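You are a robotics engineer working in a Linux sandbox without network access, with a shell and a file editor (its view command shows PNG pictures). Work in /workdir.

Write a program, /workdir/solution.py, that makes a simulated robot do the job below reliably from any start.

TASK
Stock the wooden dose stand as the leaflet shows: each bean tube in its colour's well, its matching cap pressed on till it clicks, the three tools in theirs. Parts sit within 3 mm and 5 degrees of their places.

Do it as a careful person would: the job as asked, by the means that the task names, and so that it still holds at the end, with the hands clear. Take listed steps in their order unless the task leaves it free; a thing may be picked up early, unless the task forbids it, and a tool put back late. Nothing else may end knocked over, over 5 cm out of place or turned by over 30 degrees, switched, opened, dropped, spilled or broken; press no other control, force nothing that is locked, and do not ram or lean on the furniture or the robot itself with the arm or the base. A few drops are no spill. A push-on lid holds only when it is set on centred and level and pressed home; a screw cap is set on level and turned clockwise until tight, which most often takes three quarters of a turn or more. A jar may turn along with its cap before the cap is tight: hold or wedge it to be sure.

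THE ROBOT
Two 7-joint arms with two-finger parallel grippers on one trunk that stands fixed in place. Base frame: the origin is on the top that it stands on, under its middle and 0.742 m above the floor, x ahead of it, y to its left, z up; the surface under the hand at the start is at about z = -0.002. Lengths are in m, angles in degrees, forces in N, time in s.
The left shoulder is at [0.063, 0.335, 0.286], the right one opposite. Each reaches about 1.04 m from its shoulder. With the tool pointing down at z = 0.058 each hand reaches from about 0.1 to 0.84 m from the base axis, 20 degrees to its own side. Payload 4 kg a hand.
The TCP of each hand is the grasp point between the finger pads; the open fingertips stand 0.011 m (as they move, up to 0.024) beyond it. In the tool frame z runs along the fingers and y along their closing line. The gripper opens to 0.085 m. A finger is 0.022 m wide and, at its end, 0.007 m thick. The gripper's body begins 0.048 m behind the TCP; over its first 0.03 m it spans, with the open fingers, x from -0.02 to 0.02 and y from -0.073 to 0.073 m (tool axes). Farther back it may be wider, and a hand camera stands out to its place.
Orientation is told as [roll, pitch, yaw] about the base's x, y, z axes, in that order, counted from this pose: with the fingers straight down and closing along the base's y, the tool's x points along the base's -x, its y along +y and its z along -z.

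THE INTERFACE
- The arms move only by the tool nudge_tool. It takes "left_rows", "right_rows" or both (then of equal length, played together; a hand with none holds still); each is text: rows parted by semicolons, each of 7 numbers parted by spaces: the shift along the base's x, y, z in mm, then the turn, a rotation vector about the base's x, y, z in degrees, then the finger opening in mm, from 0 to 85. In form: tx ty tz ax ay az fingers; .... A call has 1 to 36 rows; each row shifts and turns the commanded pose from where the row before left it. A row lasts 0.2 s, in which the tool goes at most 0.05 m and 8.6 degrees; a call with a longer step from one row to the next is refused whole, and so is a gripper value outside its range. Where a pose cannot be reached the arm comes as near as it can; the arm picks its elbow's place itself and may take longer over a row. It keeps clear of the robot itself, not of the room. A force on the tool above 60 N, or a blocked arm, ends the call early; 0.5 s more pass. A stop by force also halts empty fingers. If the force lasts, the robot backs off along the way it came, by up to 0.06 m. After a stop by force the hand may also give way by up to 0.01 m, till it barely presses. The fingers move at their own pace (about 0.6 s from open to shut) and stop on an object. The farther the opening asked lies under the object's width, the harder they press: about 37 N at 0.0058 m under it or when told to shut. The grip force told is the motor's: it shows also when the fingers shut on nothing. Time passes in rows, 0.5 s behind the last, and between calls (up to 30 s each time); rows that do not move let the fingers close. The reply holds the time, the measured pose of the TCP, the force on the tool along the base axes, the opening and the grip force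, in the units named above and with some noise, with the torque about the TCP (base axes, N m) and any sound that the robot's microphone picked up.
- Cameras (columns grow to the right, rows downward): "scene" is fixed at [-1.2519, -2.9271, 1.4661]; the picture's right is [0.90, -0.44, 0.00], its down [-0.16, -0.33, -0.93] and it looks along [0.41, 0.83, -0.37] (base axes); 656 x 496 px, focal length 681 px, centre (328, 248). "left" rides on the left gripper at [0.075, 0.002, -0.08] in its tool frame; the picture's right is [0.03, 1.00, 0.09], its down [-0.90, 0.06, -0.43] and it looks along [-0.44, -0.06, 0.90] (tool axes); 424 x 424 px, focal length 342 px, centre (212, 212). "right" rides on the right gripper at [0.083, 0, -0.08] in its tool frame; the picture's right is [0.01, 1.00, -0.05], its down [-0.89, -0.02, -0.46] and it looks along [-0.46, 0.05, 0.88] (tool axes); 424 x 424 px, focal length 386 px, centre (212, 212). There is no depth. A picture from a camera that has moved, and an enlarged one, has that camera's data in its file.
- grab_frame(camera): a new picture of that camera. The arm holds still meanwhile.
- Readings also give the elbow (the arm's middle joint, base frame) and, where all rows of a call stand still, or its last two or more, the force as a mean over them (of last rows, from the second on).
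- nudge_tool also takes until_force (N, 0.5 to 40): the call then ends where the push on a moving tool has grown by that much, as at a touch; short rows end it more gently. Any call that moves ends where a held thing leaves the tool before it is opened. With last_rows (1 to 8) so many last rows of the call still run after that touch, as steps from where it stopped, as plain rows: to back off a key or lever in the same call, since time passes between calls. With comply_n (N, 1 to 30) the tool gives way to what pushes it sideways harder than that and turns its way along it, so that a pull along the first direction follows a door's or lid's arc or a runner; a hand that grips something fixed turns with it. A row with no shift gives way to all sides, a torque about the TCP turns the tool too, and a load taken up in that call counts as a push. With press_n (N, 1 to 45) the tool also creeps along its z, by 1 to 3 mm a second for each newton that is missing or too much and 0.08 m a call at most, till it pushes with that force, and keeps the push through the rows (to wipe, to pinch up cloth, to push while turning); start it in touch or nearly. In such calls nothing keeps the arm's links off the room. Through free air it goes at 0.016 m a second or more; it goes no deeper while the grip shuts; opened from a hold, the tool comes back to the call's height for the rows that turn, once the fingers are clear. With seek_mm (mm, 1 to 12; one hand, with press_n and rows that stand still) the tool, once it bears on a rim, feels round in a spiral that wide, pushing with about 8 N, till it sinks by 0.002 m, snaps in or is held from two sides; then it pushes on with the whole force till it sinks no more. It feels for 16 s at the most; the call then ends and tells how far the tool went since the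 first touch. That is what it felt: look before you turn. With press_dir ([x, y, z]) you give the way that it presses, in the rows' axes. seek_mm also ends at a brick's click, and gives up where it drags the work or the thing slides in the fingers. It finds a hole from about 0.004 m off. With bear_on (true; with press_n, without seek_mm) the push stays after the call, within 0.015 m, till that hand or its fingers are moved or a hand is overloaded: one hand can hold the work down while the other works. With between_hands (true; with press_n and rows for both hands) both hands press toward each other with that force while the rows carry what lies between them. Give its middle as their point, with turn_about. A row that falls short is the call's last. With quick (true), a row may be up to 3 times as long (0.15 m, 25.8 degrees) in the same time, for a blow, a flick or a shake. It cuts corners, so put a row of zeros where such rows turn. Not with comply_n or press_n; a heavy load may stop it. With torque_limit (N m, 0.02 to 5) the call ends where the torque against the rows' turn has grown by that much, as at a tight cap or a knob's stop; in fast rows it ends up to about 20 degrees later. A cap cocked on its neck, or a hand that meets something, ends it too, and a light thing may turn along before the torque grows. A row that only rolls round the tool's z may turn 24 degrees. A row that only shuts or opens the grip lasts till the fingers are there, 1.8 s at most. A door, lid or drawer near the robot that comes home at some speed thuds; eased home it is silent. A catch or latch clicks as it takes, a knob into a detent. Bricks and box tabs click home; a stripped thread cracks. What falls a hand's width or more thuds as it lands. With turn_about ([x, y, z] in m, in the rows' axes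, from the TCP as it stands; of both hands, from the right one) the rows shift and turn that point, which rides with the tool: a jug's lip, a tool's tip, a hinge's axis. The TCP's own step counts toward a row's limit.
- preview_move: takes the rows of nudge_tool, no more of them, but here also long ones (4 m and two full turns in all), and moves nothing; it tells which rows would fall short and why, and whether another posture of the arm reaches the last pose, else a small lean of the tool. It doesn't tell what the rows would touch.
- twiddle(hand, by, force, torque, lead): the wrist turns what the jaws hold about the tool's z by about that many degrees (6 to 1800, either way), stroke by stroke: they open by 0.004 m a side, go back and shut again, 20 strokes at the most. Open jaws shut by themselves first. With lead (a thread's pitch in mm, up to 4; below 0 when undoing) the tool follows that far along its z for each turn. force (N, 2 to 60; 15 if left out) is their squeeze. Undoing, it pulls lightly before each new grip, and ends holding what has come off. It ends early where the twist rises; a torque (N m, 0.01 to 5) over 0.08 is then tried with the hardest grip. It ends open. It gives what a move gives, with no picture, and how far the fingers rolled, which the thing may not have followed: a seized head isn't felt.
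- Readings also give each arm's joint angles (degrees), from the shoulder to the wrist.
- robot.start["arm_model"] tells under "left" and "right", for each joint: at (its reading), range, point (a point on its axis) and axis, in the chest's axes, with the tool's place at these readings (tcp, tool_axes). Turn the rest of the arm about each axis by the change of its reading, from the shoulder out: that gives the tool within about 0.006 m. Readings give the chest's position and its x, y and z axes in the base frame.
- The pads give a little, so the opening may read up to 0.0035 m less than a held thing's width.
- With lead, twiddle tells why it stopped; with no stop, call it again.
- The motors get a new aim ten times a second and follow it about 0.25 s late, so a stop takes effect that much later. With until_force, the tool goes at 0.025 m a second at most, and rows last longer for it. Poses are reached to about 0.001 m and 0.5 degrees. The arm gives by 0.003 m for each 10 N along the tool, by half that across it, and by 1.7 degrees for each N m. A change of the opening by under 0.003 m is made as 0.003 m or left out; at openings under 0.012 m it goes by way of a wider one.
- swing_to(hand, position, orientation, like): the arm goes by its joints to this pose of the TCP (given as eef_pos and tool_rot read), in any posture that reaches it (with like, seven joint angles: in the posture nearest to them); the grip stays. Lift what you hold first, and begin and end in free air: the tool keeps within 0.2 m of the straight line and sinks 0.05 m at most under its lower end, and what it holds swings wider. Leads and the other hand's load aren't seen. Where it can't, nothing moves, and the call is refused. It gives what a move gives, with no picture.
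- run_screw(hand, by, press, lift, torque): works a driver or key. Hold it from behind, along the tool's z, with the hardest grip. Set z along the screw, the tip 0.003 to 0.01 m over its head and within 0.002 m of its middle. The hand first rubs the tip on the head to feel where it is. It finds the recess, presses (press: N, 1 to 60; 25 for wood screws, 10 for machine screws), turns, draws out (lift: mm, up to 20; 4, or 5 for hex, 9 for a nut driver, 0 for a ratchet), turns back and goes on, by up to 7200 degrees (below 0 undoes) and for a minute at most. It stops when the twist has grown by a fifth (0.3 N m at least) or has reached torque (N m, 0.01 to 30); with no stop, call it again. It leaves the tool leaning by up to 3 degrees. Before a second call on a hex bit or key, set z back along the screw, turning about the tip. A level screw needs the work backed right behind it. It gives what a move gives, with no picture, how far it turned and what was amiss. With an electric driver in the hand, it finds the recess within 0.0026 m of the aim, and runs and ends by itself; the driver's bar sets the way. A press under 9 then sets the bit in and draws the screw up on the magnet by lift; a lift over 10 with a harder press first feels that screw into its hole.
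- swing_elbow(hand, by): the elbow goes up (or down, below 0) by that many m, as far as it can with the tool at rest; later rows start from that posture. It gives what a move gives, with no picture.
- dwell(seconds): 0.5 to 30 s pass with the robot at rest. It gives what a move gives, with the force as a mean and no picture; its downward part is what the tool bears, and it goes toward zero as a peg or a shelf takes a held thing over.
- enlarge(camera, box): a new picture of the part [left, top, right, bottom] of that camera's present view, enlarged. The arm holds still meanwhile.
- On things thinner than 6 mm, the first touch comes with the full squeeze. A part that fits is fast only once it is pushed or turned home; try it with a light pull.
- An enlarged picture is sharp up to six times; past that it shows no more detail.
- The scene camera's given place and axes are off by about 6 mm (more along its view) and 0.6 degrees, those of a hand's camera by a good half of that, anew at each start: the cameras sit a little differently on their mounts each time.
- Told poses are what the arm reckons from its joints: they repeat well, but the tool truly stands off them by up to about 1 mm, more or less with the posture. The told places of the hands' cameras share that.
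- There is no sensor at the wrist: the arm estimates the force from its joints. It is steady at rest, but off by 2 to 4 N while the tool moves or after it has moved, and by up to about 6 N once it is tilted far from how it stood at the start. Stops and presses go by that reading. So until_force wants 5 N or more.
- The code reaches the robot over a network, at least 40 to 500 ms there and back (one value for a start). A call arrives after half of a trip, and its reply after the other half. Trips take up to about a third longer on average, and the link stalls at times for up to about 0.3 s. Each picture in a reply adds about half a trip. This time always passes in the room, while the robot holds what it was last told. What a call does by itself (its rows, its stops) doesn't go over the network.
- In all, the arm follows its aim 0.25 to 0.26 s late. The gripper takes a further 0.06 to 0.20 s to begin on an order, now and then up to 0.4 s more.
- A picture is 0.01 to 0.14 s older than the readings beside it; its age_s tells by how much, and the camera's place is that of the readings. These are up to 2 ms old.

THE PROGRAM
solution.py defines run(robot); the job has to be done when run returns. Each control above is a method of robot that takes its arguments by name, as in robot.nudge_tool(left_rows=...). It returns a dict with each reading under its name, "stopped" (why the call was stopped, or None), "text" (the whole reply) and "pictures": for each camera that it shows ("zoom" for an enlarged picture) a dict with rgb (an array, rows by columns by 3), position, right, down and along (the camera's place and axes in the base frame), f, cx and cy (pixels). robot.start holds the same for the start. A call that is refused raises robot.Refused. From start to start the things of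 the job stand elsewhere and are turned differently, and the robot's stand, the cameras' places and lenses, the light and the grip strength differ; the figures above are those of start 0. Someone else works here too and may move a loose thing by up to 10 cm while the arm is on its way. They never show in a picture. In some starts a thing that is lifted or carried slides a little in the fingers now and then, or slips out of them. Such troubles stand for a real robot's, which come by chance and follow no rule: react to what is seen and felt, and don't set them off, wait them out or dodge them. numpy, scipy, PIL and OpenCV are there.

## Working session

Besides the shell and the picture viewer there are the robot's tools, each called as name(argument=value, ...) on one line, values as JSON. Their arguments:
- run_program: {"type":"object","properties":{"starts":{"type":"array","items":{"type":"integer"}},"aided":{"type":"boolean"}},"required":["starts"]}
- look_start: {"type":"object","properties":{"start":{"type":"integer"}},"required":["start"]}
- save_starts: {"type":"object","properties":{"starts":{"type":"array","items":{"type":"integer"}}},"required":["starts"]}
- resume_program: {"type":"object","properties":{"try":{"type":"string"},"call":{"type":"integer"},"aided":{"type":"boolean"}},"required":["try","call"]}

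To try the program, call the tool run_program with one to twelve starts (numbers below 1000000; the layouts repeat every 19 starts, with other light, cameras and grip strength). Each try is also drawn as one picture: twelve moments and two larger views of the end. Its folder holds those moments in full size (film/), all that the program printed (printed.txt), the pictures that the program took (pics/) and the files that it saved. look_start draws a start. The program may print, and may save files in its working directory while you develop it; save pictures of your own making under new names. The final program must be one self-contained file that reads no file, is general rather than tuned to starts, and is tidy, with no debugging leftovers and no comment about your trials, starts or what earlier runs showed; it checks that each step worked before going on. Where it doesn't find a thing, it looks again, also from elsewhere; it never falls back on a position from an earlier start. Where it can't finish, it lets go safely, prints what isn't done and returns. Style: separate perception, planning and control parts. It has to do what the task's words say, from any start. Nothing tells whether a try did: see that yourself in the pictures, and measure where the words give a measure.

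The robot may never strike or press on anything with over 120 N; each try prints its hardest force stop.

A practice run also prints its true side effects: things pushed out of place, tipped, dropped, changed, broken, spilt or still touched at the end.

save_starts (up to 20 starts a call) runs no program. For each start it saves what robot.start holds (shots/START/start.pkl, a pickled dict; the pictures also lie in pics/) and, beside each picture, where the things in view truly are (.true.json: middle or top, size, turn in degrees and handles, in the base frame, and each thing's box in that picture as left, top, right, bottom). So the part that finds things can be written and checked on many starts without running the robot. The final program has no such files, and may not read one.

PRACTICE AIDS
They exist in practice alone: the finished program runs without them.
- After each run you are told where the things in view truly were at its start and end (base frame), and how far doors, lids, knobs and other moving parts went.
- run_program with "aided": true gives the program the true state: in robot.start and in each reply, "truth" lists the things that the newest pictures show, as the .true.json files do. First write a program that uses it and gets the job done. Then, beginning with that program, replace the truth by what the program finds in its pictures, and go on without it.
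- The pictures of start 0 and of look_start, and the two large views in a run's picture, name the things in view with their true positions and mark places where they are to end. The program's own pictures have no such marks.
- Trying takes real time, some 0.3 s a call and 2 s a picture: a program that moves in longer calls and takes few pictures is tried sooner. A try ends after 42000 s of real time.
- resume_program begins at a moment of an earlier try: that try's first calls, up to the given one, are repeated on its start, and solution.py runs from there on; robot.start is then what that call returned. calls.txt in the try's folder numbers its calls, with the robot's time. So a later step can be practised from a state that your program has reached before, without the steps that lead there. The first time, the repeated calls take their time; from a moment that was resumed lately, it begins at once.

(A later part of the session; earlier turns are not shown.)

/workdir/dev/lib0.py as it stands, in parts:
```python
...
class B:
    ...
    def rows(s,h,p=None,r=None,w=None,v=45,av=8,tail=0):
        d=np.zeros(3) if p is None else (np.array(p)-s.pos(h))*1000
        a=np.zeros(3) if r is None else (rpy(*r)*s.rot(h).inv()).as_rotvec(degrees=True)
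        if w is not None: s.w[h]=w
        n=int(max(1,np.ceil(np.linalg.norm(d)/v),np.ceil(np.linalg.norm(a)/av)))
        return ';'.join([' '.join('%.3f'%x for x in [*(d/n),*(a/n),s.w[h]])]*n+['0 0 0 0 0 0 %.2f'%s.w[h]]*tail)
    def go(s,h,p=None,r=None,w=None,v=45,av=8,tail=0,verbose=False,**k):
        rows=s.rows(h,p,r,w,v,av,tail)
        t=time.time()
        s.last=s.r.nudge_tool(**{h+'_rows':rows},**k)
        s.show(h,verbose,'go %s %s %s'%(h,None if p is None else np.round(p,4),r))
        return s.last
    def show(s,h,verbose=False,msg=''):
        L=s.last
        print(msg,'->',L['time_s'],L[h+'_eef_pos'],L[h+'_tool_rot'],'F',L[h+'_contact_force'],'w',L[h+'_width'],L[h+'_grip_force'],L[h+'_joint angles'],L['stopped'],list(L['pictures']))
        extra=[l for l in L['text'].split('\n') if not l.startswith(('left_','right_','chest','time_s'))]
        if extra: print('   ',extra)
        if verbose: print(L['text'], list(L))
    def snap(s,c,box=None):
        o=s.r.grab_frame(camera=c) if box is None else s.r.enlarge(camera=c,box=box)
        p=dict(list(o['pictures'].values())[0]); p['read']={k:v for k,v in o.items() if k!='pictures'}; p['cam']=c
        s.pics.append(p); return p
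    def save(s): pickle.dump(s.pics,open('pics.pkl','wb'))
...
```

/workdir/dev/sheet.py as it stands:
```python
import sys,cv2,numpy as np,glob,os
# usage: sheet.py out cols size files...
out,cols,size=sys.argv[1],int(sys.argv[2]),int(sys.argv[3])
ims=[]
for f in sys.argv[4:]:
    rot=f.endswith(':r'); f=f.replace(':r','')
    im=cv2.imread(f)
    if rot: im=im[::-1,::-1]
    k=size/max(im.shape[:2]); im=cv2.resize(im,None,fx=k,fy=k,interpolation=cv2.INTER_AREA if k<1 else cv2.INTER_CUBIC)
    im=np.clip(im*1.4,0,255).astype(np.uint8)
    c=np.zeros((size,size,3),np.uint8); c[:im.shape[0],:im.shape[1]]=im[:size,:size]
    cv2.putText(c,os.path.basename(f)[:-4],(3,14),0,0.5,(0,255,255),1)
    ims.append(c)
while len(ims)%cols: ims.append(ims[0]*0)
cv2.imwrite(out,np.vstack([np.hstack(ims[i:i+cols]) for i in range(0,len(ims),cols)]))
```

View /workdir/dev/s.png

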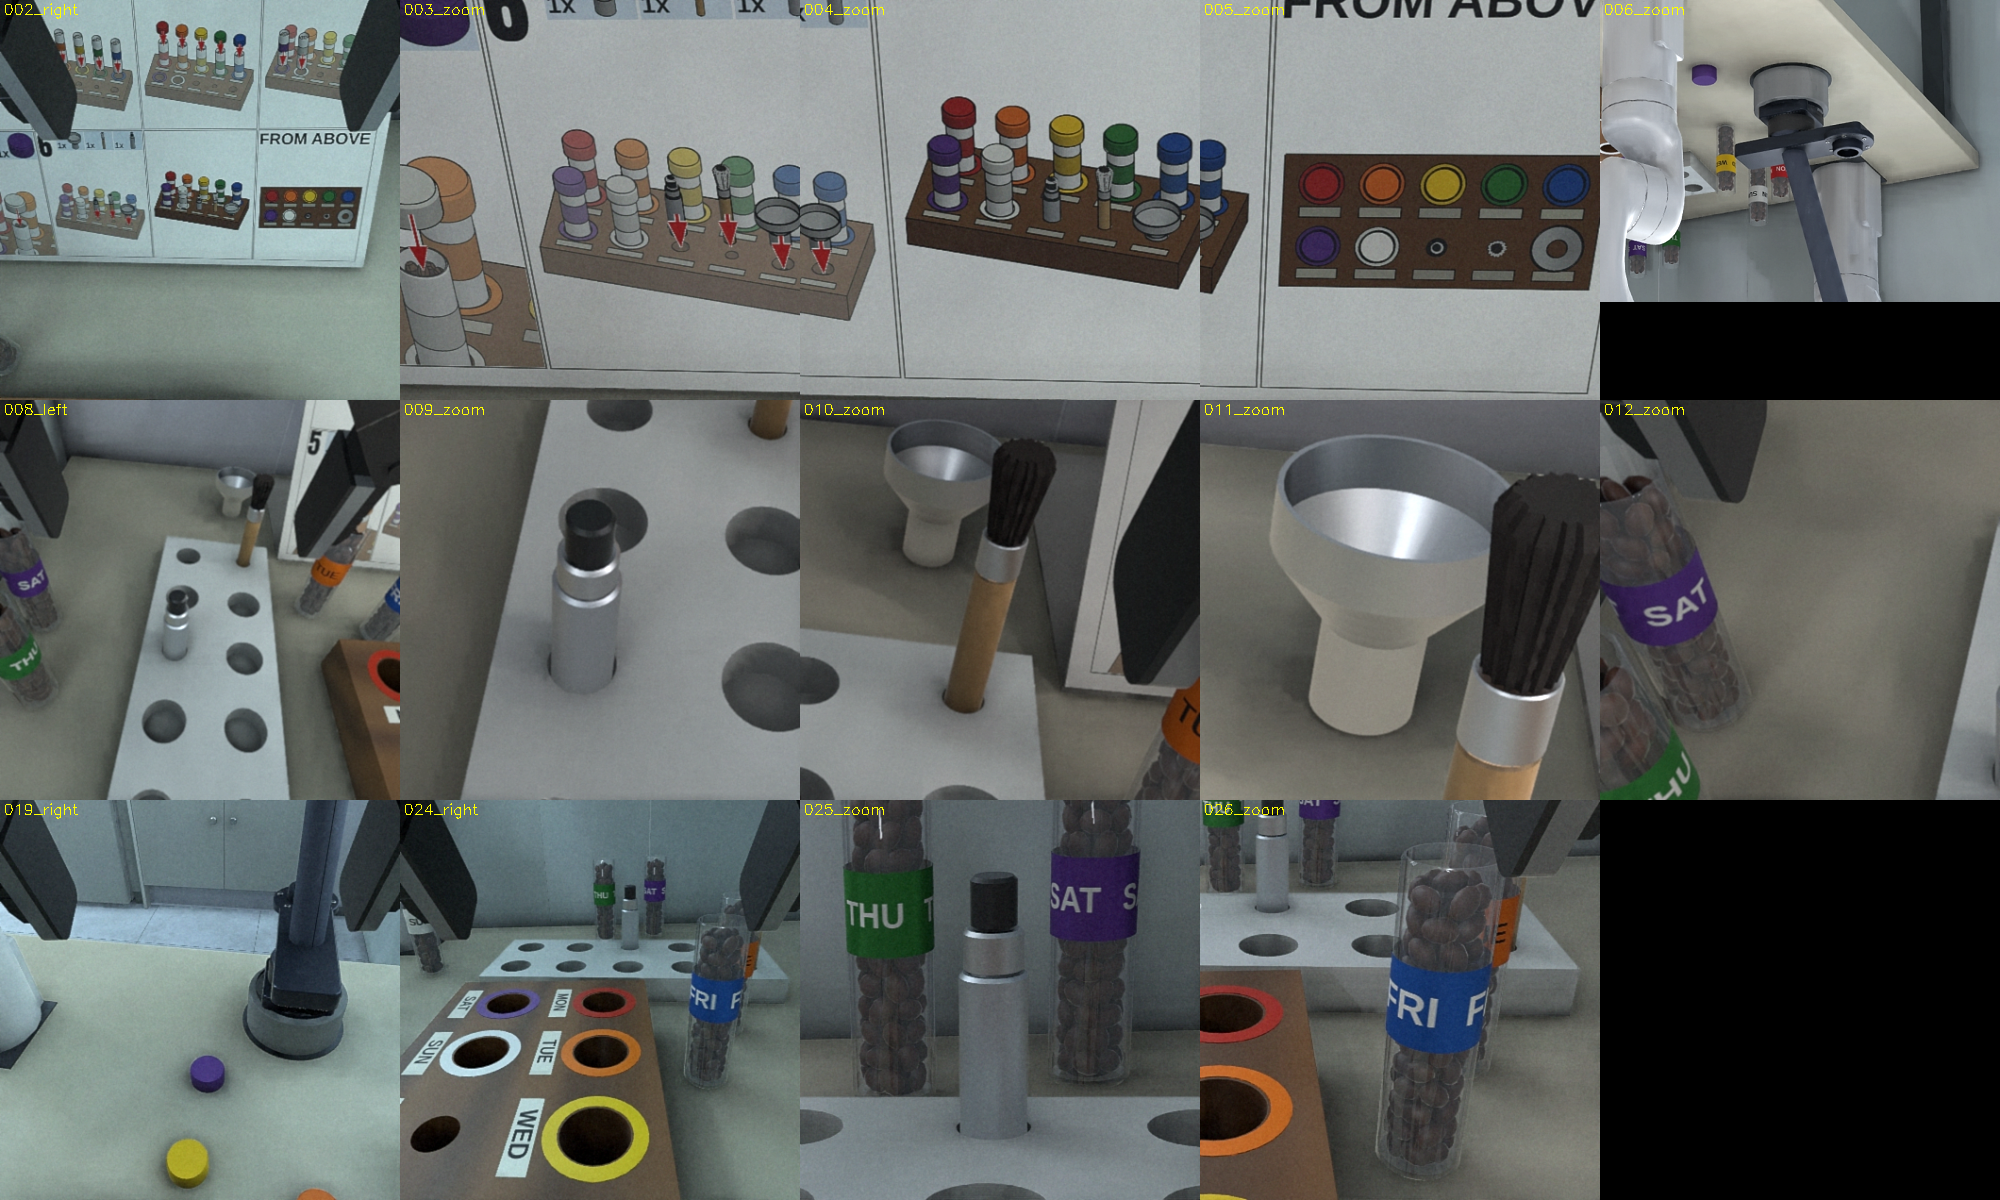

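save_starts(starts=[19,38,57,20,39,23,42,190000])

```text
shots/19: start.pkl, pics/000_scene.true.json, pics/000_right.true.json, pics/000_left.true.json
shots/38: start.pkl, pics/000_scene.true.json, pics/000_right.true.json, pics/000_left.true.json
shots/57: start.pkl, pics/000_scene.true.json, pics/000_right.true.json, pics/000_left.true.json
shots/20: start.pkl, pics/000_scene.true.json, pics/000_right.true.json, pics/000_left.true.json
shots/39: start.pkl, pics/000_scene.true.json, pics/000_right.true.json, pics/000_left.true.json
shots/23: start.pkl, pics/000_scene.true.json, pics/000_right.true.json, pics/000_left.true.json
shots/42: start.pkl, pics/000_scene.true.json, pics/000_right.true.json, pics/000_left.true.json
shots/190000: start.pkl, pics/000_scene.true.json, pics/000_right.true.json, pics/000_left.true.json
```

```bash
cd /workdir; cat > dev/cmp.py <<'E'
import pickle,numpy as np,json,glob
from scipy.spatial.transform import Rotation as Rot
for s in (0,19,38,57,190000,4,23,42):
    t=json.load(open(f'shots/{s}/pics/000_scene.true.json'))['things']
    print(s,[ (x['centre'],x['size'][2]) for x in t if x['name']=='bean tube'][:4])
for s in list(range(19))+[19,38,57,20,39,23,42,190000]:
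    d=pickle.load(open(f'shots/{s}/start.pkl','rb'))
    o=[]
    for h in('left','right'):
        R=Rot.from_euler('xyz',d[h+'_tool_rot'],degrees=True).as_matrix()@np.diag([-1,1,-1])
        p=d['pictures'][h]
        o+=[np.round(d[h+'_eef_pos'],2),np.round(R.T@(p['position']-d[h+'_eef_pos'])*1000).astype(int),np.round(R.T@p['along'],2),int(p['f'])]
    print(s,*o,d['left_elbow'][1])
E
python3 dev/cmp.py
```

```text
0 [([0.084, 0.156, 0.049], 0.101), ([0.433, 0.103, 0.049], 0.101), ([0.144, 0.103, 0.049], 0.101), ([0.337, 0.326, 0.049], 0.101)]
19 [([0.433, 0.103, 0.049], 0.101), ([0.144, 0.103, 0.049], 0.101), ([0.337, 0.326, 0.049], 0.101), ([0.407, 0.047, 0.049], 0.101)]
38 [([0.433, 0.103, 0.049], 0.101), ([0.144, 0.103, 0.049], 0.101), ([0.337, 0.326, 0.049], 0.101), ([0.407, 0.047, 0.049], 0.101)]
57 [([0.433, 0.103, 0.049], 0.101), ([0.144, 0.103, 0.049], 0.101), ([0.337, 0.326, 0.049], 0.101), ([0.407, 0.047, 0.049], 0.101)]
190000 [([0.084, 0.156, 0.049], 0.101), ([0.433, 0.103, 0.049], 0.101), ([0.144, 0.103, 0.049], 0.101), ([0.337, 0.326, 0.049], 0.101)]
4 [([0.323, 0.225, 0.048], 0.099), ([0.16, 0.376, 0.048], 0.099), ([0.438, 0.064, 0.048], 0.099), ([0.425, 0.334, 0.054], 0.099)]
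23 [([0.323, 0.225, 0.048], 0.099), ([0.16, 0.376, 0.048], 0.099), ([0.438, 0.063, 0.048], 0.099), ([0.425, 0.333, 0.054], 0.099)]
42 [([0.323, 0.225, 0.048], 0.099), ([0.16, 0.376, 0.048], 0.099), ([0.438, 0.063, 0.048], 0.099), ([0.425, 0.333, 0.054], 0.099)]
0 [0.29 0.24 0.32] [ 75   3 -80] [-0.44 -0.06  0.9 ] 341 [ 0.37 -0.05  0.29] [ 83  -2 -79] [-0.46  0.05  0.88] 385 0.3678
1 [0.44 0.32 0.35] [ 80  -1 -86] [-0.41 -0.03  0.91] 371 [ 0.45 -0.1   0.29] [ 77  -3 -82] [-0.38 -0.02  0.92] 385 0.427
2 [0.33 0.32 0.31] [ 78  -1 -82] [-0.46 -0.04  0.89] 376 [ 0.38 -0.01  0.3 ] [ 83  -2 -83] [-0.45  0.04  0.89] 384 0.1421
3 [0.3  0.34 0.31] [ 77   2 -85] [-0.47 -0.05  0.88] 396 [ 0.38 -0.02  0.28] [ 81  -4 -82] [-0.38 -0.03  0.93] 383 0.1262
4 [0.5  0.39 0.31] [ 83   6 -81] [-0.44 -0.02  0.9 ] 338 [0.38 0.   0.34] [ 76   2 -80] [-0.5  -0.    0.86] 414 0.2421
5 [0.44 0.32 0.3 ] [ 77  -4 -84] [-0.44  0.03  0.9 ] 399 [ 0.38 -0.02  0.32] [ 79  -5 -80] [-0.36  0.06  0.93] 368 0.0781
6 [0.54 0.45 0.28] [ 82   5 -79] [-0.48 -0.05  0.88] 411 [ 0.37 -0.03  0.27] [ 78  -3 -84] [-0.38  0.01  0.93] 420 0.2671
7 [0.48 0.25 0.27] [ 85  -2 -84] [-0.42  0.03  0.91] 369 [ 0.43 -0.16  0.28] [ 83   2 -84] [-0.39 -0.02  0.92] 345 0.4111
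8 [0.54 0.31 0.25] [ 83   6 -82] [-0.45 -0.03  0.89] 342 [ 0.37 -0.06  0.32] [ 84   3 -84] [-0.47 -0.03  0.88] 374 0.1931
9 [0.5  0.38 0.28] [ 78   5 -86] [-0.47 -0.    0.88] 414 [ 0.45 -0.08  0.29] [ 86  -8 -84] [-0.51 -0.04  0.86] 360 0.1959
10 [0.27 0.27 0.28] [ 76  -5 -82] [-0.46  0.06  0.89] 379 [0.38 0.   0.33] [ 82  -2 -81] [-0.37 -0.01  0.93] 419 0.4171
11 [0.4  0.37 0.34] [ 86  -4 -86] [-0.39 -0.    0.92] 381 [ 0.45 -0.09  0.31] [ 75   4 -79] [-0.42  0.05  0.91] 377 0.1059
12 [0.43 0.17 0.27] [ 79   1 -84] [-0.36 -0.01  0.93] 406 [ 0.43 -0.17  0.34] [ 78   3 -84] [-0.4   0.05  0.92] 409 0.33
13 [0.49 0.23 0.25] [ 79   5 -83] [-0.51 -0.01  0.86] 346 [ 0.43 -0.15  0.33] [ 85   4 -85] [-0.44  0.02  0.9 ] 366 0.3578
14 [0.39 0.25 0.31] [ 78   6 -85] [-0.42  0.03  0.91] 387 [ 0.51 -0.19  0.25] [ 76   4 -79] [-0.48  0.06  0.88] 406 0.34
15 [0.47 0.27 0.28] [ 82   6 -83] [-0.43  0.07  0.9 ] 368 [ 0.37 -0.09  0.36] [ 76  -3 -81] [-0.42 -0.06  0.9 ] 354 0.3539
16 [0.36 0.29 0.36] [ 79  -5 -85] [-0.39 -0.06  0.92] 382 [ 0.37 -0.04  0.34] [ 81  -1 -79] [-0.47  0.05  0.88] 353 0.178
17 [0.41 0.21 0.33] [ 86  -4 -84] [-0.47  0.07  0.88] 370 [ 0.37 -0.08  0.34] [ 75   2 -79] [-0.49 -0.01  0.87] 388 0.3511
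18 [0.32 0.33 0.31] [ 87   4 -85] [-0.48 -0.01  0.88] 408 [0.38 0.   0.33] [ 85  -5 -82] [-0.47 -0.03  0.88] 337 0.1499
19 [0.28 0.25 0.33] [ 84   6 -85] [-0.39 -0.07  0.92] 353 [ 0.37 -0.04  0.29] [ 84  -4 -85] [-0.35 -0.06  0.94] 374 0.384
38 [0.27 0.27 0.26] [ 79   7 -84] [-0.45 -0.05  0.89] 413 [ 0.38 -0.01  0.33] [ 76   0 -81] [-0.39 -0.06  0.92] 409 0.387
57 [0.25 0.28 0.36] [ 85   2 -83] [-0.48 -0.01  0.88] 420 [ 0.38 -0.03  0.32] [ 79  -6 -83] [-0.39  0.02  0.92] 373 0.149
20 [0.39 0.24 0.35] [ 82  -1 -82] [-0.46 -0.03  0.89] 346 [ 0.44 -0.12  0.27] [ 79   4 -80] [-0.45 -0.05  0.89] 389 0.3568
39 [0.43 0.33 0.35] [ 77   2 -83] [-0.44  0.02  0.9 ] 418 [ 0.38 -0.03  0.32] [ 81  -6 -79] [-0.47 -0.07  0.88] 386 0.4301
23 [0.37 0.4  0.35] [ 78   6 -84] [-0.47 -0.06  0.88] 400 [ 0.38 -0.03  0.33] [ 75   4 -79] [-0.4   0.03  0.91] 352 0.3359
42 [0.39 0.38 0.3 ] [ 84  -4 -82] [-0.5  -0.03  0.87] 389 [ 0.38 -0.01  0.34] [ 81  -2 -85] [-0.45 -0.05  0.89] 339 0.3262
190000 [0.25 0.28 0.29] [ 81   6 -85] [-0.39  0.02  0.92] 370 [ 0.37 -0.04  0.28] [ 82   1 -79] [-0.43  0.    0.9 ] 349 0.0821
```

```bash
cd /workdir
cat dev/lib0.py > solution.py; cat >> solution.py <<'E'
import sys
def run(robot):
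    sys.stdout=open('log.txt','w',buffering=1)
    b=B(robot)
    b.go('right',[0.3,-0.04,0.25],[0,0,0],tail=2)
    p=b.snap('right')
    for box in ([0,0,424,424],[0,0,212,212],[212,0,424,212],[0,212,212,424],[212,212,424,424],[180,120,230,170],[100,100,300,150]):
        try: p=b.snap('right',box); print(box,p['rgb'].shape,p['f'],p['cx'],p['cy'])
        except robot.Refused as e: print(box,e)
    b.snap('left'); b.snap('left',[0,0,424,424])
    b.go('right',[0.33,-0.15,0.25],[0,0,-100]); b.go('right',[0.33,-0.15,0.25],[0,0,-200]); b.go('right',[0.3,-0.15,0.25],[0,0,-270])
    b.last=robot.swing_elbow(hand='right',by=0.2); b.show('right',msg='elbow'); print(b.last['right_elbow'])
    b.go('right',[0.28,-0.02,0.36],[0,-55,-270])
    b.snap('right')
    b.go('left',None,[0,0,90],w=27)
    b.snap('right')
    b.last=robot.swing_elbow(hand='left',by=0.2); b.show('left',msg='elbow'); print(b.last['left_elbow'])
    b.go('right',[0.28,-0.05,0.36],[0,-55,-185])
    b.snap('right')
    b.go('right',[0.30,-0.25,0.36],[0,-60,-215])
    b.snap('right')
    b.go('right',[0.33,-0.3,0.3],[0,0,-200])
    for p,r in (([0.07,0.099,0.09],[0,0,90]),([0.07,0.099,0.09],[0,0,180]),([0.07,0.099,0.25],[0,0,180]),([0.03,0.0,0.09],[0,0,180]),([0.079,0.251,0.09],[0,0,90]),([0.079,0.251,0.09],[0,-30,90]),([0.079,0.251,0.25],[0,-30,90]),([0.16,0.342,0.09],[0,-30,180]),([0.33,-0.2,0.3],[0,0,90])):
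        o=robot.preview_move(left_rows=b.rows('left',p,r,v=4000,av=400)); print(p,r,{k:v for k,v in o.items() if k!='truth'})
    b.save()
E
```

```text
(no output)
```

run_program(starts=[0], aided=true)

```text
start 0: the program ran to its end; ended at 25 s after 34 calls; force stops 0; side effects: none; picture: runs/006_start0/film.png
truly, at the start (base frame, m): bean tube middle [0.084, 0.156, 0.049], turned -40.0 degrees; bean tube middle [0.433, 0.103, 0.049], turned -127.0 degrees; bean tube middle [0.144, 0.103, 0.049], turned -107.0 degrees; bean tube middle [0.337, 0.326, 0.049], turned -142.0 degrees; bean tube middle [0.407, 0.047, 0.049], turned 66.0 degrees; bean tube middle [0.401, 0.341, 0.049], turned -41.0 degrees; bean tube middle [0.15, 0.225, 0.049], turned -94.0 degrees; bean mister middle [0.366, 0.229, 0.044], turned -144.0 degrees; grinder brush middle [0.469, 0.169, 0.057], turned -82.0 degrees; dosing funnel middle [0.586, 0.17, 0.022], turned -14.0 degrees; tube cap middle [0.198, 0.021, 0.007], turned -38.0 degrees; tube cap middle [0.287, -0.25, 0.007], turned 60.0 degrees; tube cap middle [0.348, -0.235, 0.007], turned 13.0 degrees; tube cap middle [0.091, -0.079, 0.007], turned 115.0 degrees; tube cap middle [0.288, -0.322, 0.007], turned -112.0 degrees; dose stand middle [0.305, -0.037, 0.019], turned -90.0 degrees
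truly, at the end (base frame, m): bean tube middle [0.084, 0.156, 0.049], turned -40.0 degrees; bean tube middle [0.433, 0.103, 0.049], turned -127.0 degrees; bean tube middle [0.144, 0.103, 0.049], turned -107.0 degrees; bean tube middle [0.337, 0.326, 0.049], turned -142.0 degrees; bean tube middle [0.407, 0.047, 0.049], turned 66.0 degrees; bean tube middle [0.401, 0.341, 0.049], turned -41.0 degrees; bean tube middle [0.15, 0.225, 0.049], turned -94.0 degrees; bean mister middle [0.366, 0.229, 0.044], turned -144.0 degrees; grinder brush middle [0.469, 0.169, 0.057], turned -82.0 degrees; dosing funnel middle [0.586, 0.17, 0.022], turned -14.0 degrees; tube cap middle [0.363, -0.341, 0.007], turned -143.0 degrees; tube cap middle [0.198, 0.021, 0.007], turned -38.0 degrees; tube cap middle [0.178, -0.078, 0.007], turned -97.0 degrees; tube cap middle [0.287, -0.25, 0.007], turned 60.0 degrees; tube cap middle [0.348, -0.235, 0.007], turned 13.0 degrees; tube cap middle [0.091, -0.079, 0.007], turned 115.0 degrees
```

```bash
cd /workdir; cut -c1-520 runs/006_start0/log.txt | grep -v '^    \["[a-z]* joints allow'; P=runs/006_start0/pics; python3 dev/sheet.py dev/s.png 5 380 $(ls $P/*.png | grep -v 000_ | sed 's/$/:r/')
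```

```text
go right [ 0.3  -0.04  0.25] [0, 0, 0] -> 1.3 [0.3004, -0.0401, 0.2502] [0.0, 0.0, 0.0] F [-0.4, 0.0, 0.9] w 0.0852 0.0 [40.2, 13.4, -12.3, 102.5, 3.1, 64.4, 126.4] None []
[0, 0, 424, 424] (424, 424, 3) 385.6 212.0 212.0
[0, 0, 212, 212] (424, 424, 3) 771.3 424.0 424.0
[212, 0, 424, 212] (424, 424, 3) 771.3 0.0 424.0
[0, 212, 212, 424] (424, 424, 3) 771.3 424.0 0.0
[212, 212, 424, 424] (424, 424, 3) 771.3 0.0 0.0
[180, 120, 230, 170] (424, 424, 3) 3270.2 271.4 780.2
[100, 100, 300, 150] (424, 424, 3) 817.6 237.4 396.4
go right [ 0.33 -0.15  0.25] [0, 0, -100] -> 5.3 [0.3303, -0.1514, 0.2498] [-0.2, 0.3, -100.1] F [-1.1, 0.8, 0.1] w 0.0852 0.0 [35.7, 6.0, 3.1, 111.4, -0.8, 62.5, 47.7] None []
go right [ 0.33 -0.15  0.25] [0, 0, -200] -> 8.4 [0.3303, -0.1495, 0.2504] [0.0, -0.1, 160.0] F [-0.4, -0.4, 1.5] w 0.0852 0.0 [41.5, 6.1, 9.0, 111.2, -1.1, 62.9, -52.1] None []
go right [ 0.3  -0.15  0.25] [0, 0, -270] -> 10.8 [0.2997, -0.1498, 0.25] [0.1, -0.1, 89.9] F [-0.1, -0.3, 0.4] w 0.0852 0.0 [46.2, 2.8, 10.1, 115.1, -0.7, 62.3, -125.9] None []
elbow -> 11.6 [0.2998, -0.1498, 0.2499] [0.2, -0.1, 90.0] F [-0.1, -0.3, 0.4] w 0.0852 0.2 [46.2, 2.8, 10.2, 115.0, -0.8, 62.3, -125.6] None []
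    ['right hand out of reach, approached as far as the arm can: row 1']
[0.079, -0.318, 0.7062]
go right [ 0.28 -0.02  0.36] [0, -55, -270] -> 13.6 [0.2798, -0.0206, 0.3605] [-0.4, -54.7, 90.5] F [-1.5, 1.6, 1.2] w 0.0852 0.0 [49.5, -7.6, 31.5, 128.2, -61.4, 56.7, -72.0] None []
go left None [0, 0, 90] -> 16.6 [0.2886, 0.2412, 0.3159] [-0.1, -0.1, 90.1] F [0.4, 0.7, 1.3] w 0.0269 0.1 [21.8, -8.2, 0.6, 112.4, 0.2, 75.7, 68.7] None []
elbow -> 17.5 [0.2884, 0.2412, 0.3159] [-0.1, -0.1, 90.1] F [0.3, 0.6, 1.2] w 0.0269 0.1 [21.8, -8.2, 0.6, 112.4, 0.2, 75.8, 68.7] None []
    ['left hand out of reach, approached as far as the arm can: row 1']
[0.0061, 0.3571, 0.7018]
go right [ 0.28 -0.05  0.36] [0, -55, -185] -> 20.4 [0.2808, -0.0507, 0.3602] [0.2, -55.0, 174.8] F [0.6, 0.8, 2.9] w 0.0852 0.1 [25.3, 34.9, -5.6, 72.7, -29.4, 117.5, -39.1] None []
go right [ 0.3  -0.25  0.36] [0, -60, -215] -> 22.1 [0.2984, -0.2497, 0.3602] [-0.1, -60.4, 145.1] F [-1.7, 0.3, 1.0] w 0.0852 0.1 [-7.3, 26.5, 3.0, 91.9, -25.3, 117.6, -24.1] None []
go right [ 0.33 -0.3   0.3 ] [0, 0, -200] -> 24.4 [0.3315, -0.3006, 0.2997] [-0.3, 0.0, 159.9] F [-1.0, -0.5, 0.3] w 0.0852 0.0 [2.8, -3.6, -2.5, 111.4, -0.5, 72.0, -25.3] None []
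[0.07, 0.099, 0.09] [0, 0, 90] {'stopped': None, 'text': 'every row is in reach', 'every row is in reach': '', 'pictures': {}}
[0.07, 0.099, 0.09] [0, 0, 180] {'stopped': None, 'text': 'every row is in reach', 'every row is in reach': '', 'pictures': {}}
[0.07, 0.099, 0.25] [0, 0, 180] {'stopped': None, 'text': 'every row is in reach', 'every row is in reach': '', 'pictures': {}}
[0.03, 0.0, 0.09] [0, 0, 180] {'stopped': None, 'text': "left hand would fall short: row 1 (row 1: the arm would meet the robot's body; short by 0.032 m and 7.0 degrees; no clear posture reaches the last pose from here)", 'left hand would fall short': "row 1 (row 1: the arm would meet the robot's body; short by 0.032 m and 7.0 degrees; no clear posture reaches the last pose from here)", 'pictures': {}}
[0.079, 0.251, 0.09] [0, 0, 90] {'stopped': None, 'text': 'left hand would fall short: row 1 (row 1: joint 4 at its end (1 is at the shoulder); short by 0.12 m and 0.0 degrees; no clear posture reaches the last pose from here; it does with the tool turned by [21.0, 21.0, 0.0] degrees about the base axes)', 'left hand would fall short': 'row 1 (row 1: joint 4 at its end (1 is at the shoulder); short by 0.12 m and 0.0 degrees; no clear posture reaches the last pose from here; it does with the tool turned by [21.0, 21
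[0.079, 0.251, 0.09] [0, -30, 90] {'stopped': None, 'text': 'every row is in reach', 'every row is in reach': '', 'pictures': {}}
[0.079, 0.251, 0.25] [0, -30, 90] {'stopped': None, 'text': 'every row is in reach', 'every row is in reach': '', 'pictures': {}}
[0.16, 0.342, 0.09] [0, -30, 180] {'stopped': None, 'text': 'every row is in reach', 'every row is in reach': '', 'pictures': {}}
[0.33, -0.2, 0.3] [0, 0, 90] {'stopped': None, 'text': 'every row is in reach', 'every row is in reach': '', 'pictures': {}}
```

View /workdir/dev/s.png

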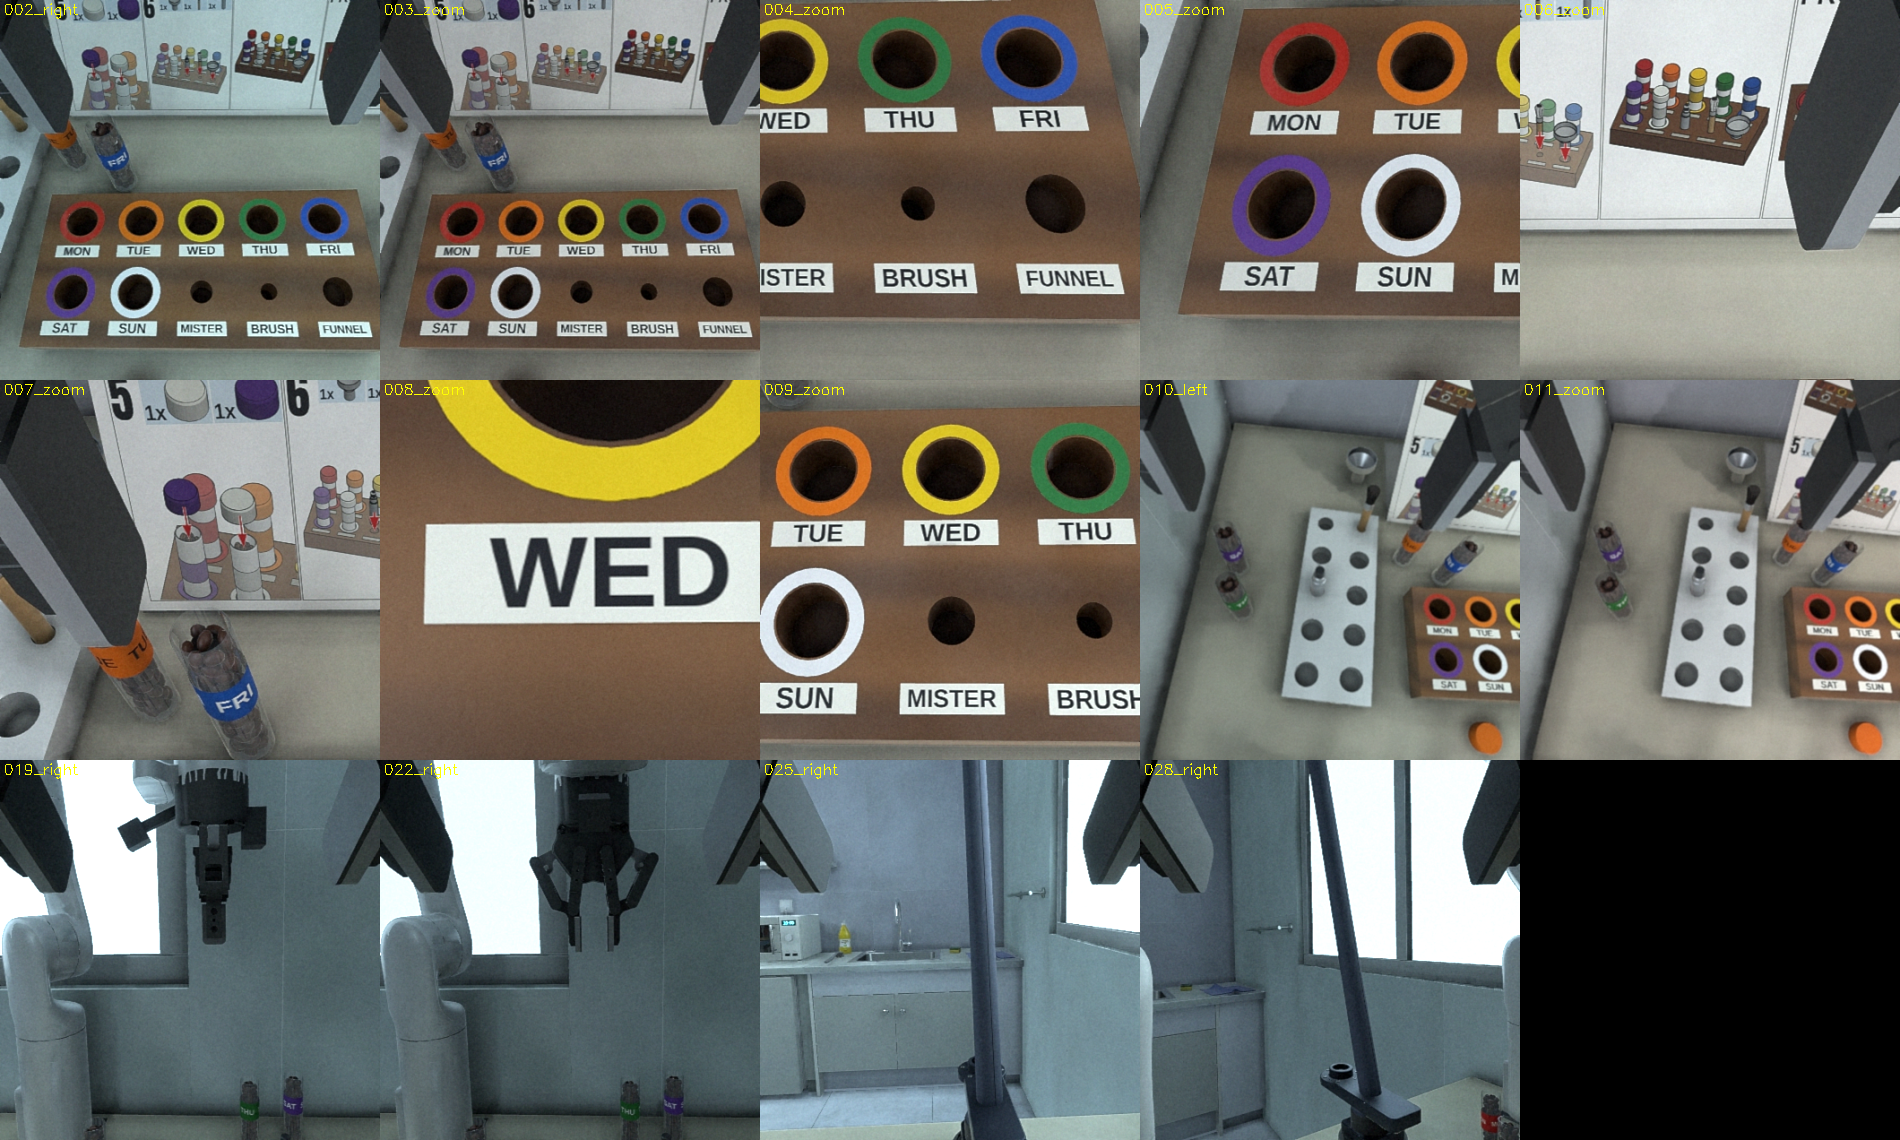

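```bash
cd /workdir; cat > dev/meas.py <<'E'
import pickle,numpy as np,cv2
def proj(p,X):
    d=np.array(X)-p['position']; z=d@p['along']
    return np.stack([p['cx']+p['f']*(d@p['right'])/z,p['cy']+p['f']*(d@p['down'])/z],-1)-0.5
def rect(p,o,ex,ey,xr,yr,k=3,g=10,gain=1.0,gam=0.6):
    xs=np.arange(xr[0],xr[1],1/k); ys=np.arange(yr[1],yr[0],-1/k)
    X,Y=np.meshgrid(xs,ys)
    P=np.array(o)+X[...,None]*np.array(ex)/1000+Y[...,None]*np.array(ey)/1000
    uv=proj(p,P).astype(np.float32)
    im=cv2.remap(p['rgb'],uv[...,0],uv[...,1],cv2.INTER_CUBIC)
    im=np.clip(255*(im*gain/255.)**gam,0,255).astype(np.uint8)[...,::-1].copy()
    ov=im.copy()
    for x in range(int(np.ceil(xr[0]/g))*g,xr[1],g):
        c=int((x-xr[0])*k); cv2.line(ov,(c,0),(c,9999),(0,255,255) if x%(5*g)==0 else (255,255,0),1)
        if x%(2*g)==0: cv2.putText(im,str(x),(c,10),0,0.35,(0,0,255),1);cv2.putText(ov,str(x),(c,10),0,0.35,(0,0,255),1)
    for y in range(int(np.ceil(yr[0]/g))*g,yr[1],g):
        c=int((yr[1]-y)*k); cv2.line(ov,(0,c),(9999,c),(0,255,255) if y%(5*g)==0 else (255,255,0),1)
        if y%(2*g)==0: cv2.putText(im,str(y),(0,c),0,0.35,(0,0,255),1);cv2.putText(ov,str(y),(0,c),0,0.35,(0,0,255),1)
    return cv2.addWeighted(im,0.75,ov,0.25,0)
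def hcat(ims):
    H=max(i.shape[0] for i in ims)
    return np.hstack([np.pad(i,((0,H-i.shape[0]),(0,2),(0,0))) for i in ims])
def ray(p,u,v):
    d=p['along']+p['right']*(u-p['cx'])/p['f']+p['down']*(v-p['cy'])/p['f']; return d/np.linalg.norm(d)
if __name__=='__main__':
    P=pickle.load(open('runs/006_start0/pics.pkl','rb'))
    ims=[rect(p,p['read']['left_eef_pos'],[1,0,0],[0,0,1],(-110,90),(-40,170),k=2.5) for p in P[10:12]]
    # mast
    def plane(p,a,b):
        f=lambda q:ray(p,424-q[0]*424/380,424-q[1]*424/380)
        n=np.cross(f(a),f(b)); return n,n@p['position']
    n1,d1=plane(P[12],(217,0),(229,340)); n2,d2=plane(P[13],(174,0),(230,335))
    for z in (0.1,0.2,0.3,0.4,0.5,0.7):
        print(z,np.linalg.solve([n1,n2,[0,0,1]],[d1,d2,z]))
    Q=pickle.load(open('runs/003_start0/pics.pkl','rb'))
    ims.append(rect(Q[-2],[0,0,0.1],[0,-1,0],[1,0,0],(-100,100),(-60,100),k=2.5))
    ims.append(rect(Q[-2],[0,0,0.0],[0,-1,0],[1,0,0],(-100,100),(-60,100),k=2.5))
    cv2.imwrite('dev/s.png',hcat(ims))
    # stand circles
    from scipy.optimize import least_squares
    from scipy.ndimage import map_coordinates,gaussian_filter1d
    for pi in (2,3,7):
        p=P[pi]
        for row,x in enumerate((0.343,0.281)):
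            for c in range(5):
                cen=np.array([x,-0.037+(2-c)*0.055,0.0395])
                uv=proj(p,cen)
                if uv.min()<50 or uv.max()>374: continue
                r0=0.021 if row==0 or c<2 else (0.0095,0.007,0.0115)[c-2]
                out=[]
                for rr0,wins in ((r0,(0.005,0.003,0.001)),)+(((0.0145,(0.002,0.001)),) if r0>0.02 else ()):
                    r=rr0
                    for w in wins:
                        th=np.linspace(0,2*np.pi,90,endpoint=False); t=np.linspace(-w,w,101)
                        D=np.stack([np.cos(th),np.sin(th),0*th],-1)
                        X=cen+D[:,None]*(r+t)[None,:,None]; uv=proj(p,X).astype(np.float32)
                        s=cv2.remap(p['rgb'].astype(np.float32),uv[...,0],uv[...,1],cv2.INTER_LINEAR)
                        g=np.linalg.norm(gaussian_filter1d(s,0.0002/(t[1]-t[0]),axis=1,order=1,mode='nearest'),axis=2)
                        E=X[np.arange(90),g.argmax(1)]
                        f=least_squares(lambda q:np.hypot(E[:,0]-q[0],E[:,1]-q[1])-q[2],[cen[0],cen[1],r],loss='cauchy',f_scale=0.0003,x_scale=0.001,gtol=1e-15).x
                        cen[:2]=f[:2]; r=f[2]
                    out+=list(np.round(f*1000,2))
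                print(pi,row,c,*out)
E
python3 dev/meas.py
```

```text
Traceback (most recent call last):
  File "/workdir/dev/meas.py", line 27, in <module>
    ims=[rect(p,p['read']['left_eef_pos'],[1,0,0],[0,0,1],(-110,90),(-40,170),k=2.5) for p in P[10:12]]
                ~~~~~~~~~^^^^^^^^^^^^^^^^
KeyError: 'left_eef_pos'
```

View /workdir/dev/s.png

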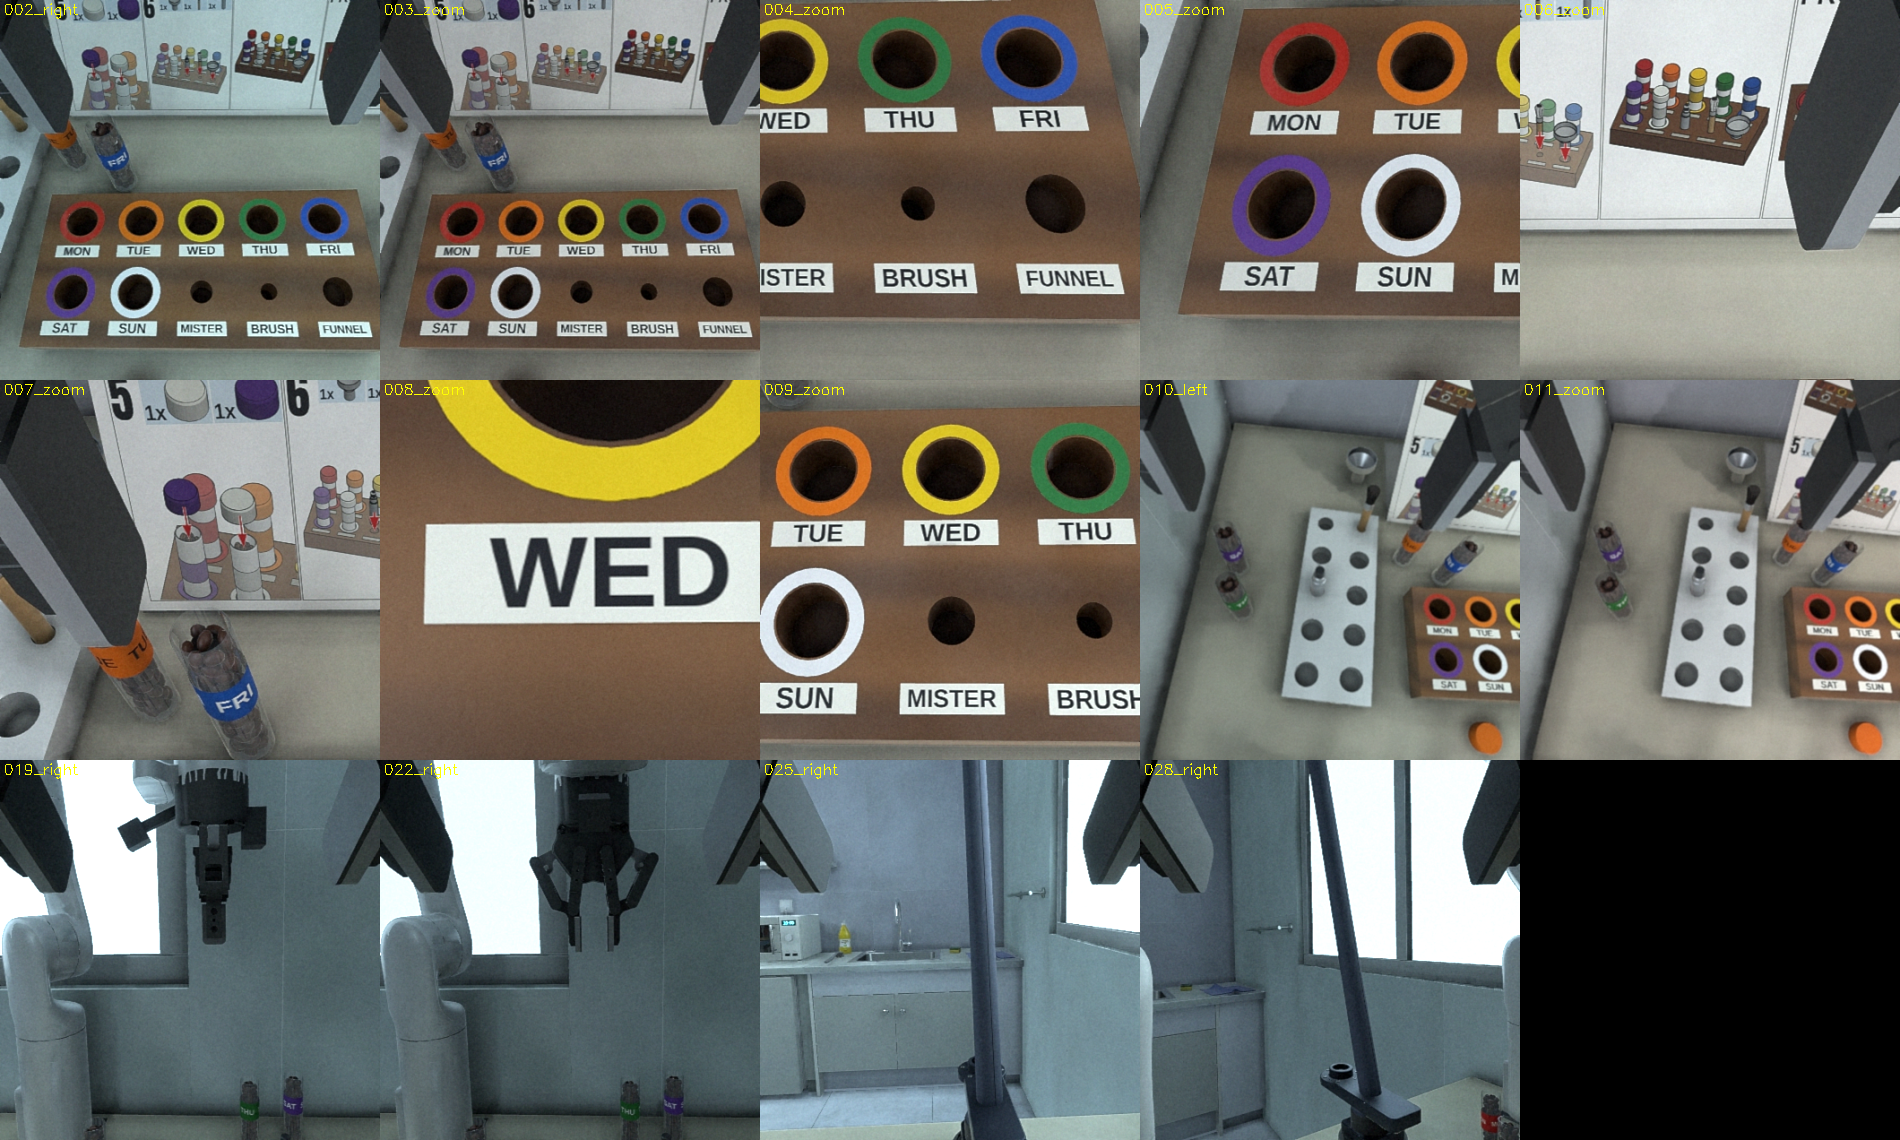

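```bash
cd /workdir; rm dev/s.png; sed -i "s/p\['read'\]\['left_eef_pos'\]/[0.2884,0.2412,0.316]/" dev/meas.py; python3 dev/meas.py; python3 -c "
import pickle
P=pickle.load(open('runs/006_start0/pics.pkl','rb'))
for p in P[:5]: print({k:v for k,v in p.items() if k not in('rgb','read')},{k:v for k,v in p['read'].items() if k!='truth'})"
```

```text
0.1 [-0.00479508 -0.00184694  0.1       ]
0.2 [-3.36957534e-02 -1.20422205e-04  2.00000000e-01]
0.3 [-0.06259643  0.0016061   0.3       ]
0.4 [-0.09149711  0.00333262  0.4       ]
0.5 [-0.12039779  0.00505914  0.5       ]
0.7 [-0.17819914  0.00851218  0.7       ]
2 0 3 346.79 -91.25 21.66 345.17 -90.72 14.09
2 0 4 341.94 -145.46 17.41 339.22 -145.03 14.12
2 1 3 281.67 -91.56 6.75
2 1 4 279.22 -145.62 12.02
3 0 0 342.06 74.04 17.29 339.04 74.24 14.33
3 0 1 338.36 19.52 20.69 338.52 19.51 14.74
3 1 0 283.58 73.26 22.05 282.6 72.99 13.38
3 1 1 278.11 18.66 17.66 275.16 19.5 14.66
7 0 1 338.29 19.48 20.67 338.49 19.51 14.73
7 0 2 338.24 -35.23 20.71 338.27 -35.25 14.8
7 0 3 345.26 -94.09 21.89 343.77 -93.58 14.53
7 1 1 282.71 18.9 22.15 281.28 19.36 14.54
7 1 2 274.75 -35.11 9.13
{'position': array([ 0.2172, -0.0415,  0.3293]), 'right': array([-0.008 ,  0.9986,  0.0527]), 'down': array([ 0.8859, -0.0174,  0.4636]), 'along': array([ 0.4638,  0.0504, -0.8844]), 'f': 385.6, 'cx': 212.0, 'cy': 212.0, 'age_s': 0.041, 'cam': 'right'} {'stopped': None, 'text': 'taken', 'taken': ''}
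{'position': array([ 0.2172, -0.0414,  0.3293]), 'right': array([-0.0079,  0.9986,  0.0527]), 'down': array([ 0.886 , -0.0175,  0.4635]), 'along': array([ 0.4637,  0.0503, -0.8845]), 'f': 385.6, 'cx': 212.0, 'cy': 212.0, 'age_s': 0.021, 'cam': 'right'} {'stopped': None, 'text': '1.00 times; it has an f, cx and cy of its own', '1.00 times; it has an f, cx and cy of its own': ''}
{'position': array([ 0.2173, -0.0414,  0.3294]), 'right': array([-0.0078,  0.9986,  0.0527]), 'down': array([ 0.886 , -0.0175,  0.4634]), 'along': array([ 0.4636,  0.0503, -0.8846]), 'f': 771.3, 'cx': 424.0, 'cy': 424.0, 'age_s': 0.034, 'cam': 'right'} {'stopped': None, 'text': '2.00 times; it has an f, cx and cy of its own', '2.00 times; it has an f, cx and cy of its own': ''}
{'position': array([ 0.2173, -0.0414,  0.3294]), 'right': array([-0.0078,  0.9986,  0.0527]), 'down': array([ 0.8861, -0.0175,  0.4633]), 'along': array([ 0.4634,  0.0503, -0.8846]), 'f': 771.3, 'cx': 0.0, 'cy': 424.0, 'age_s': 0.048, 'cam': 'right'} {'stopped': None, 'text': '2.00 times; it has an f, cx and cy of its own', '2.00 times; it has an f, cx and cy of its own': ''}
{'position': array([ 0.2173, -0.0414,  0.3293]), 'right': array([-0.0078,  0.9986,  0.0527]), 'down': array([ 0.8861, -0.0175,  0.4632]), 'along': array([ 0.4634,  0.0502, -0.8847]), 'f': 771.3, 'cx': 424.0, 'cy': 0.0, 'age_s': 0.018, 'cam': 'right'} {'stopped': None, 'text': '2.00 times; it has an f, cx and cy of its own', '2.00 times; it has an f, cx and cy of its own': ''}
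```

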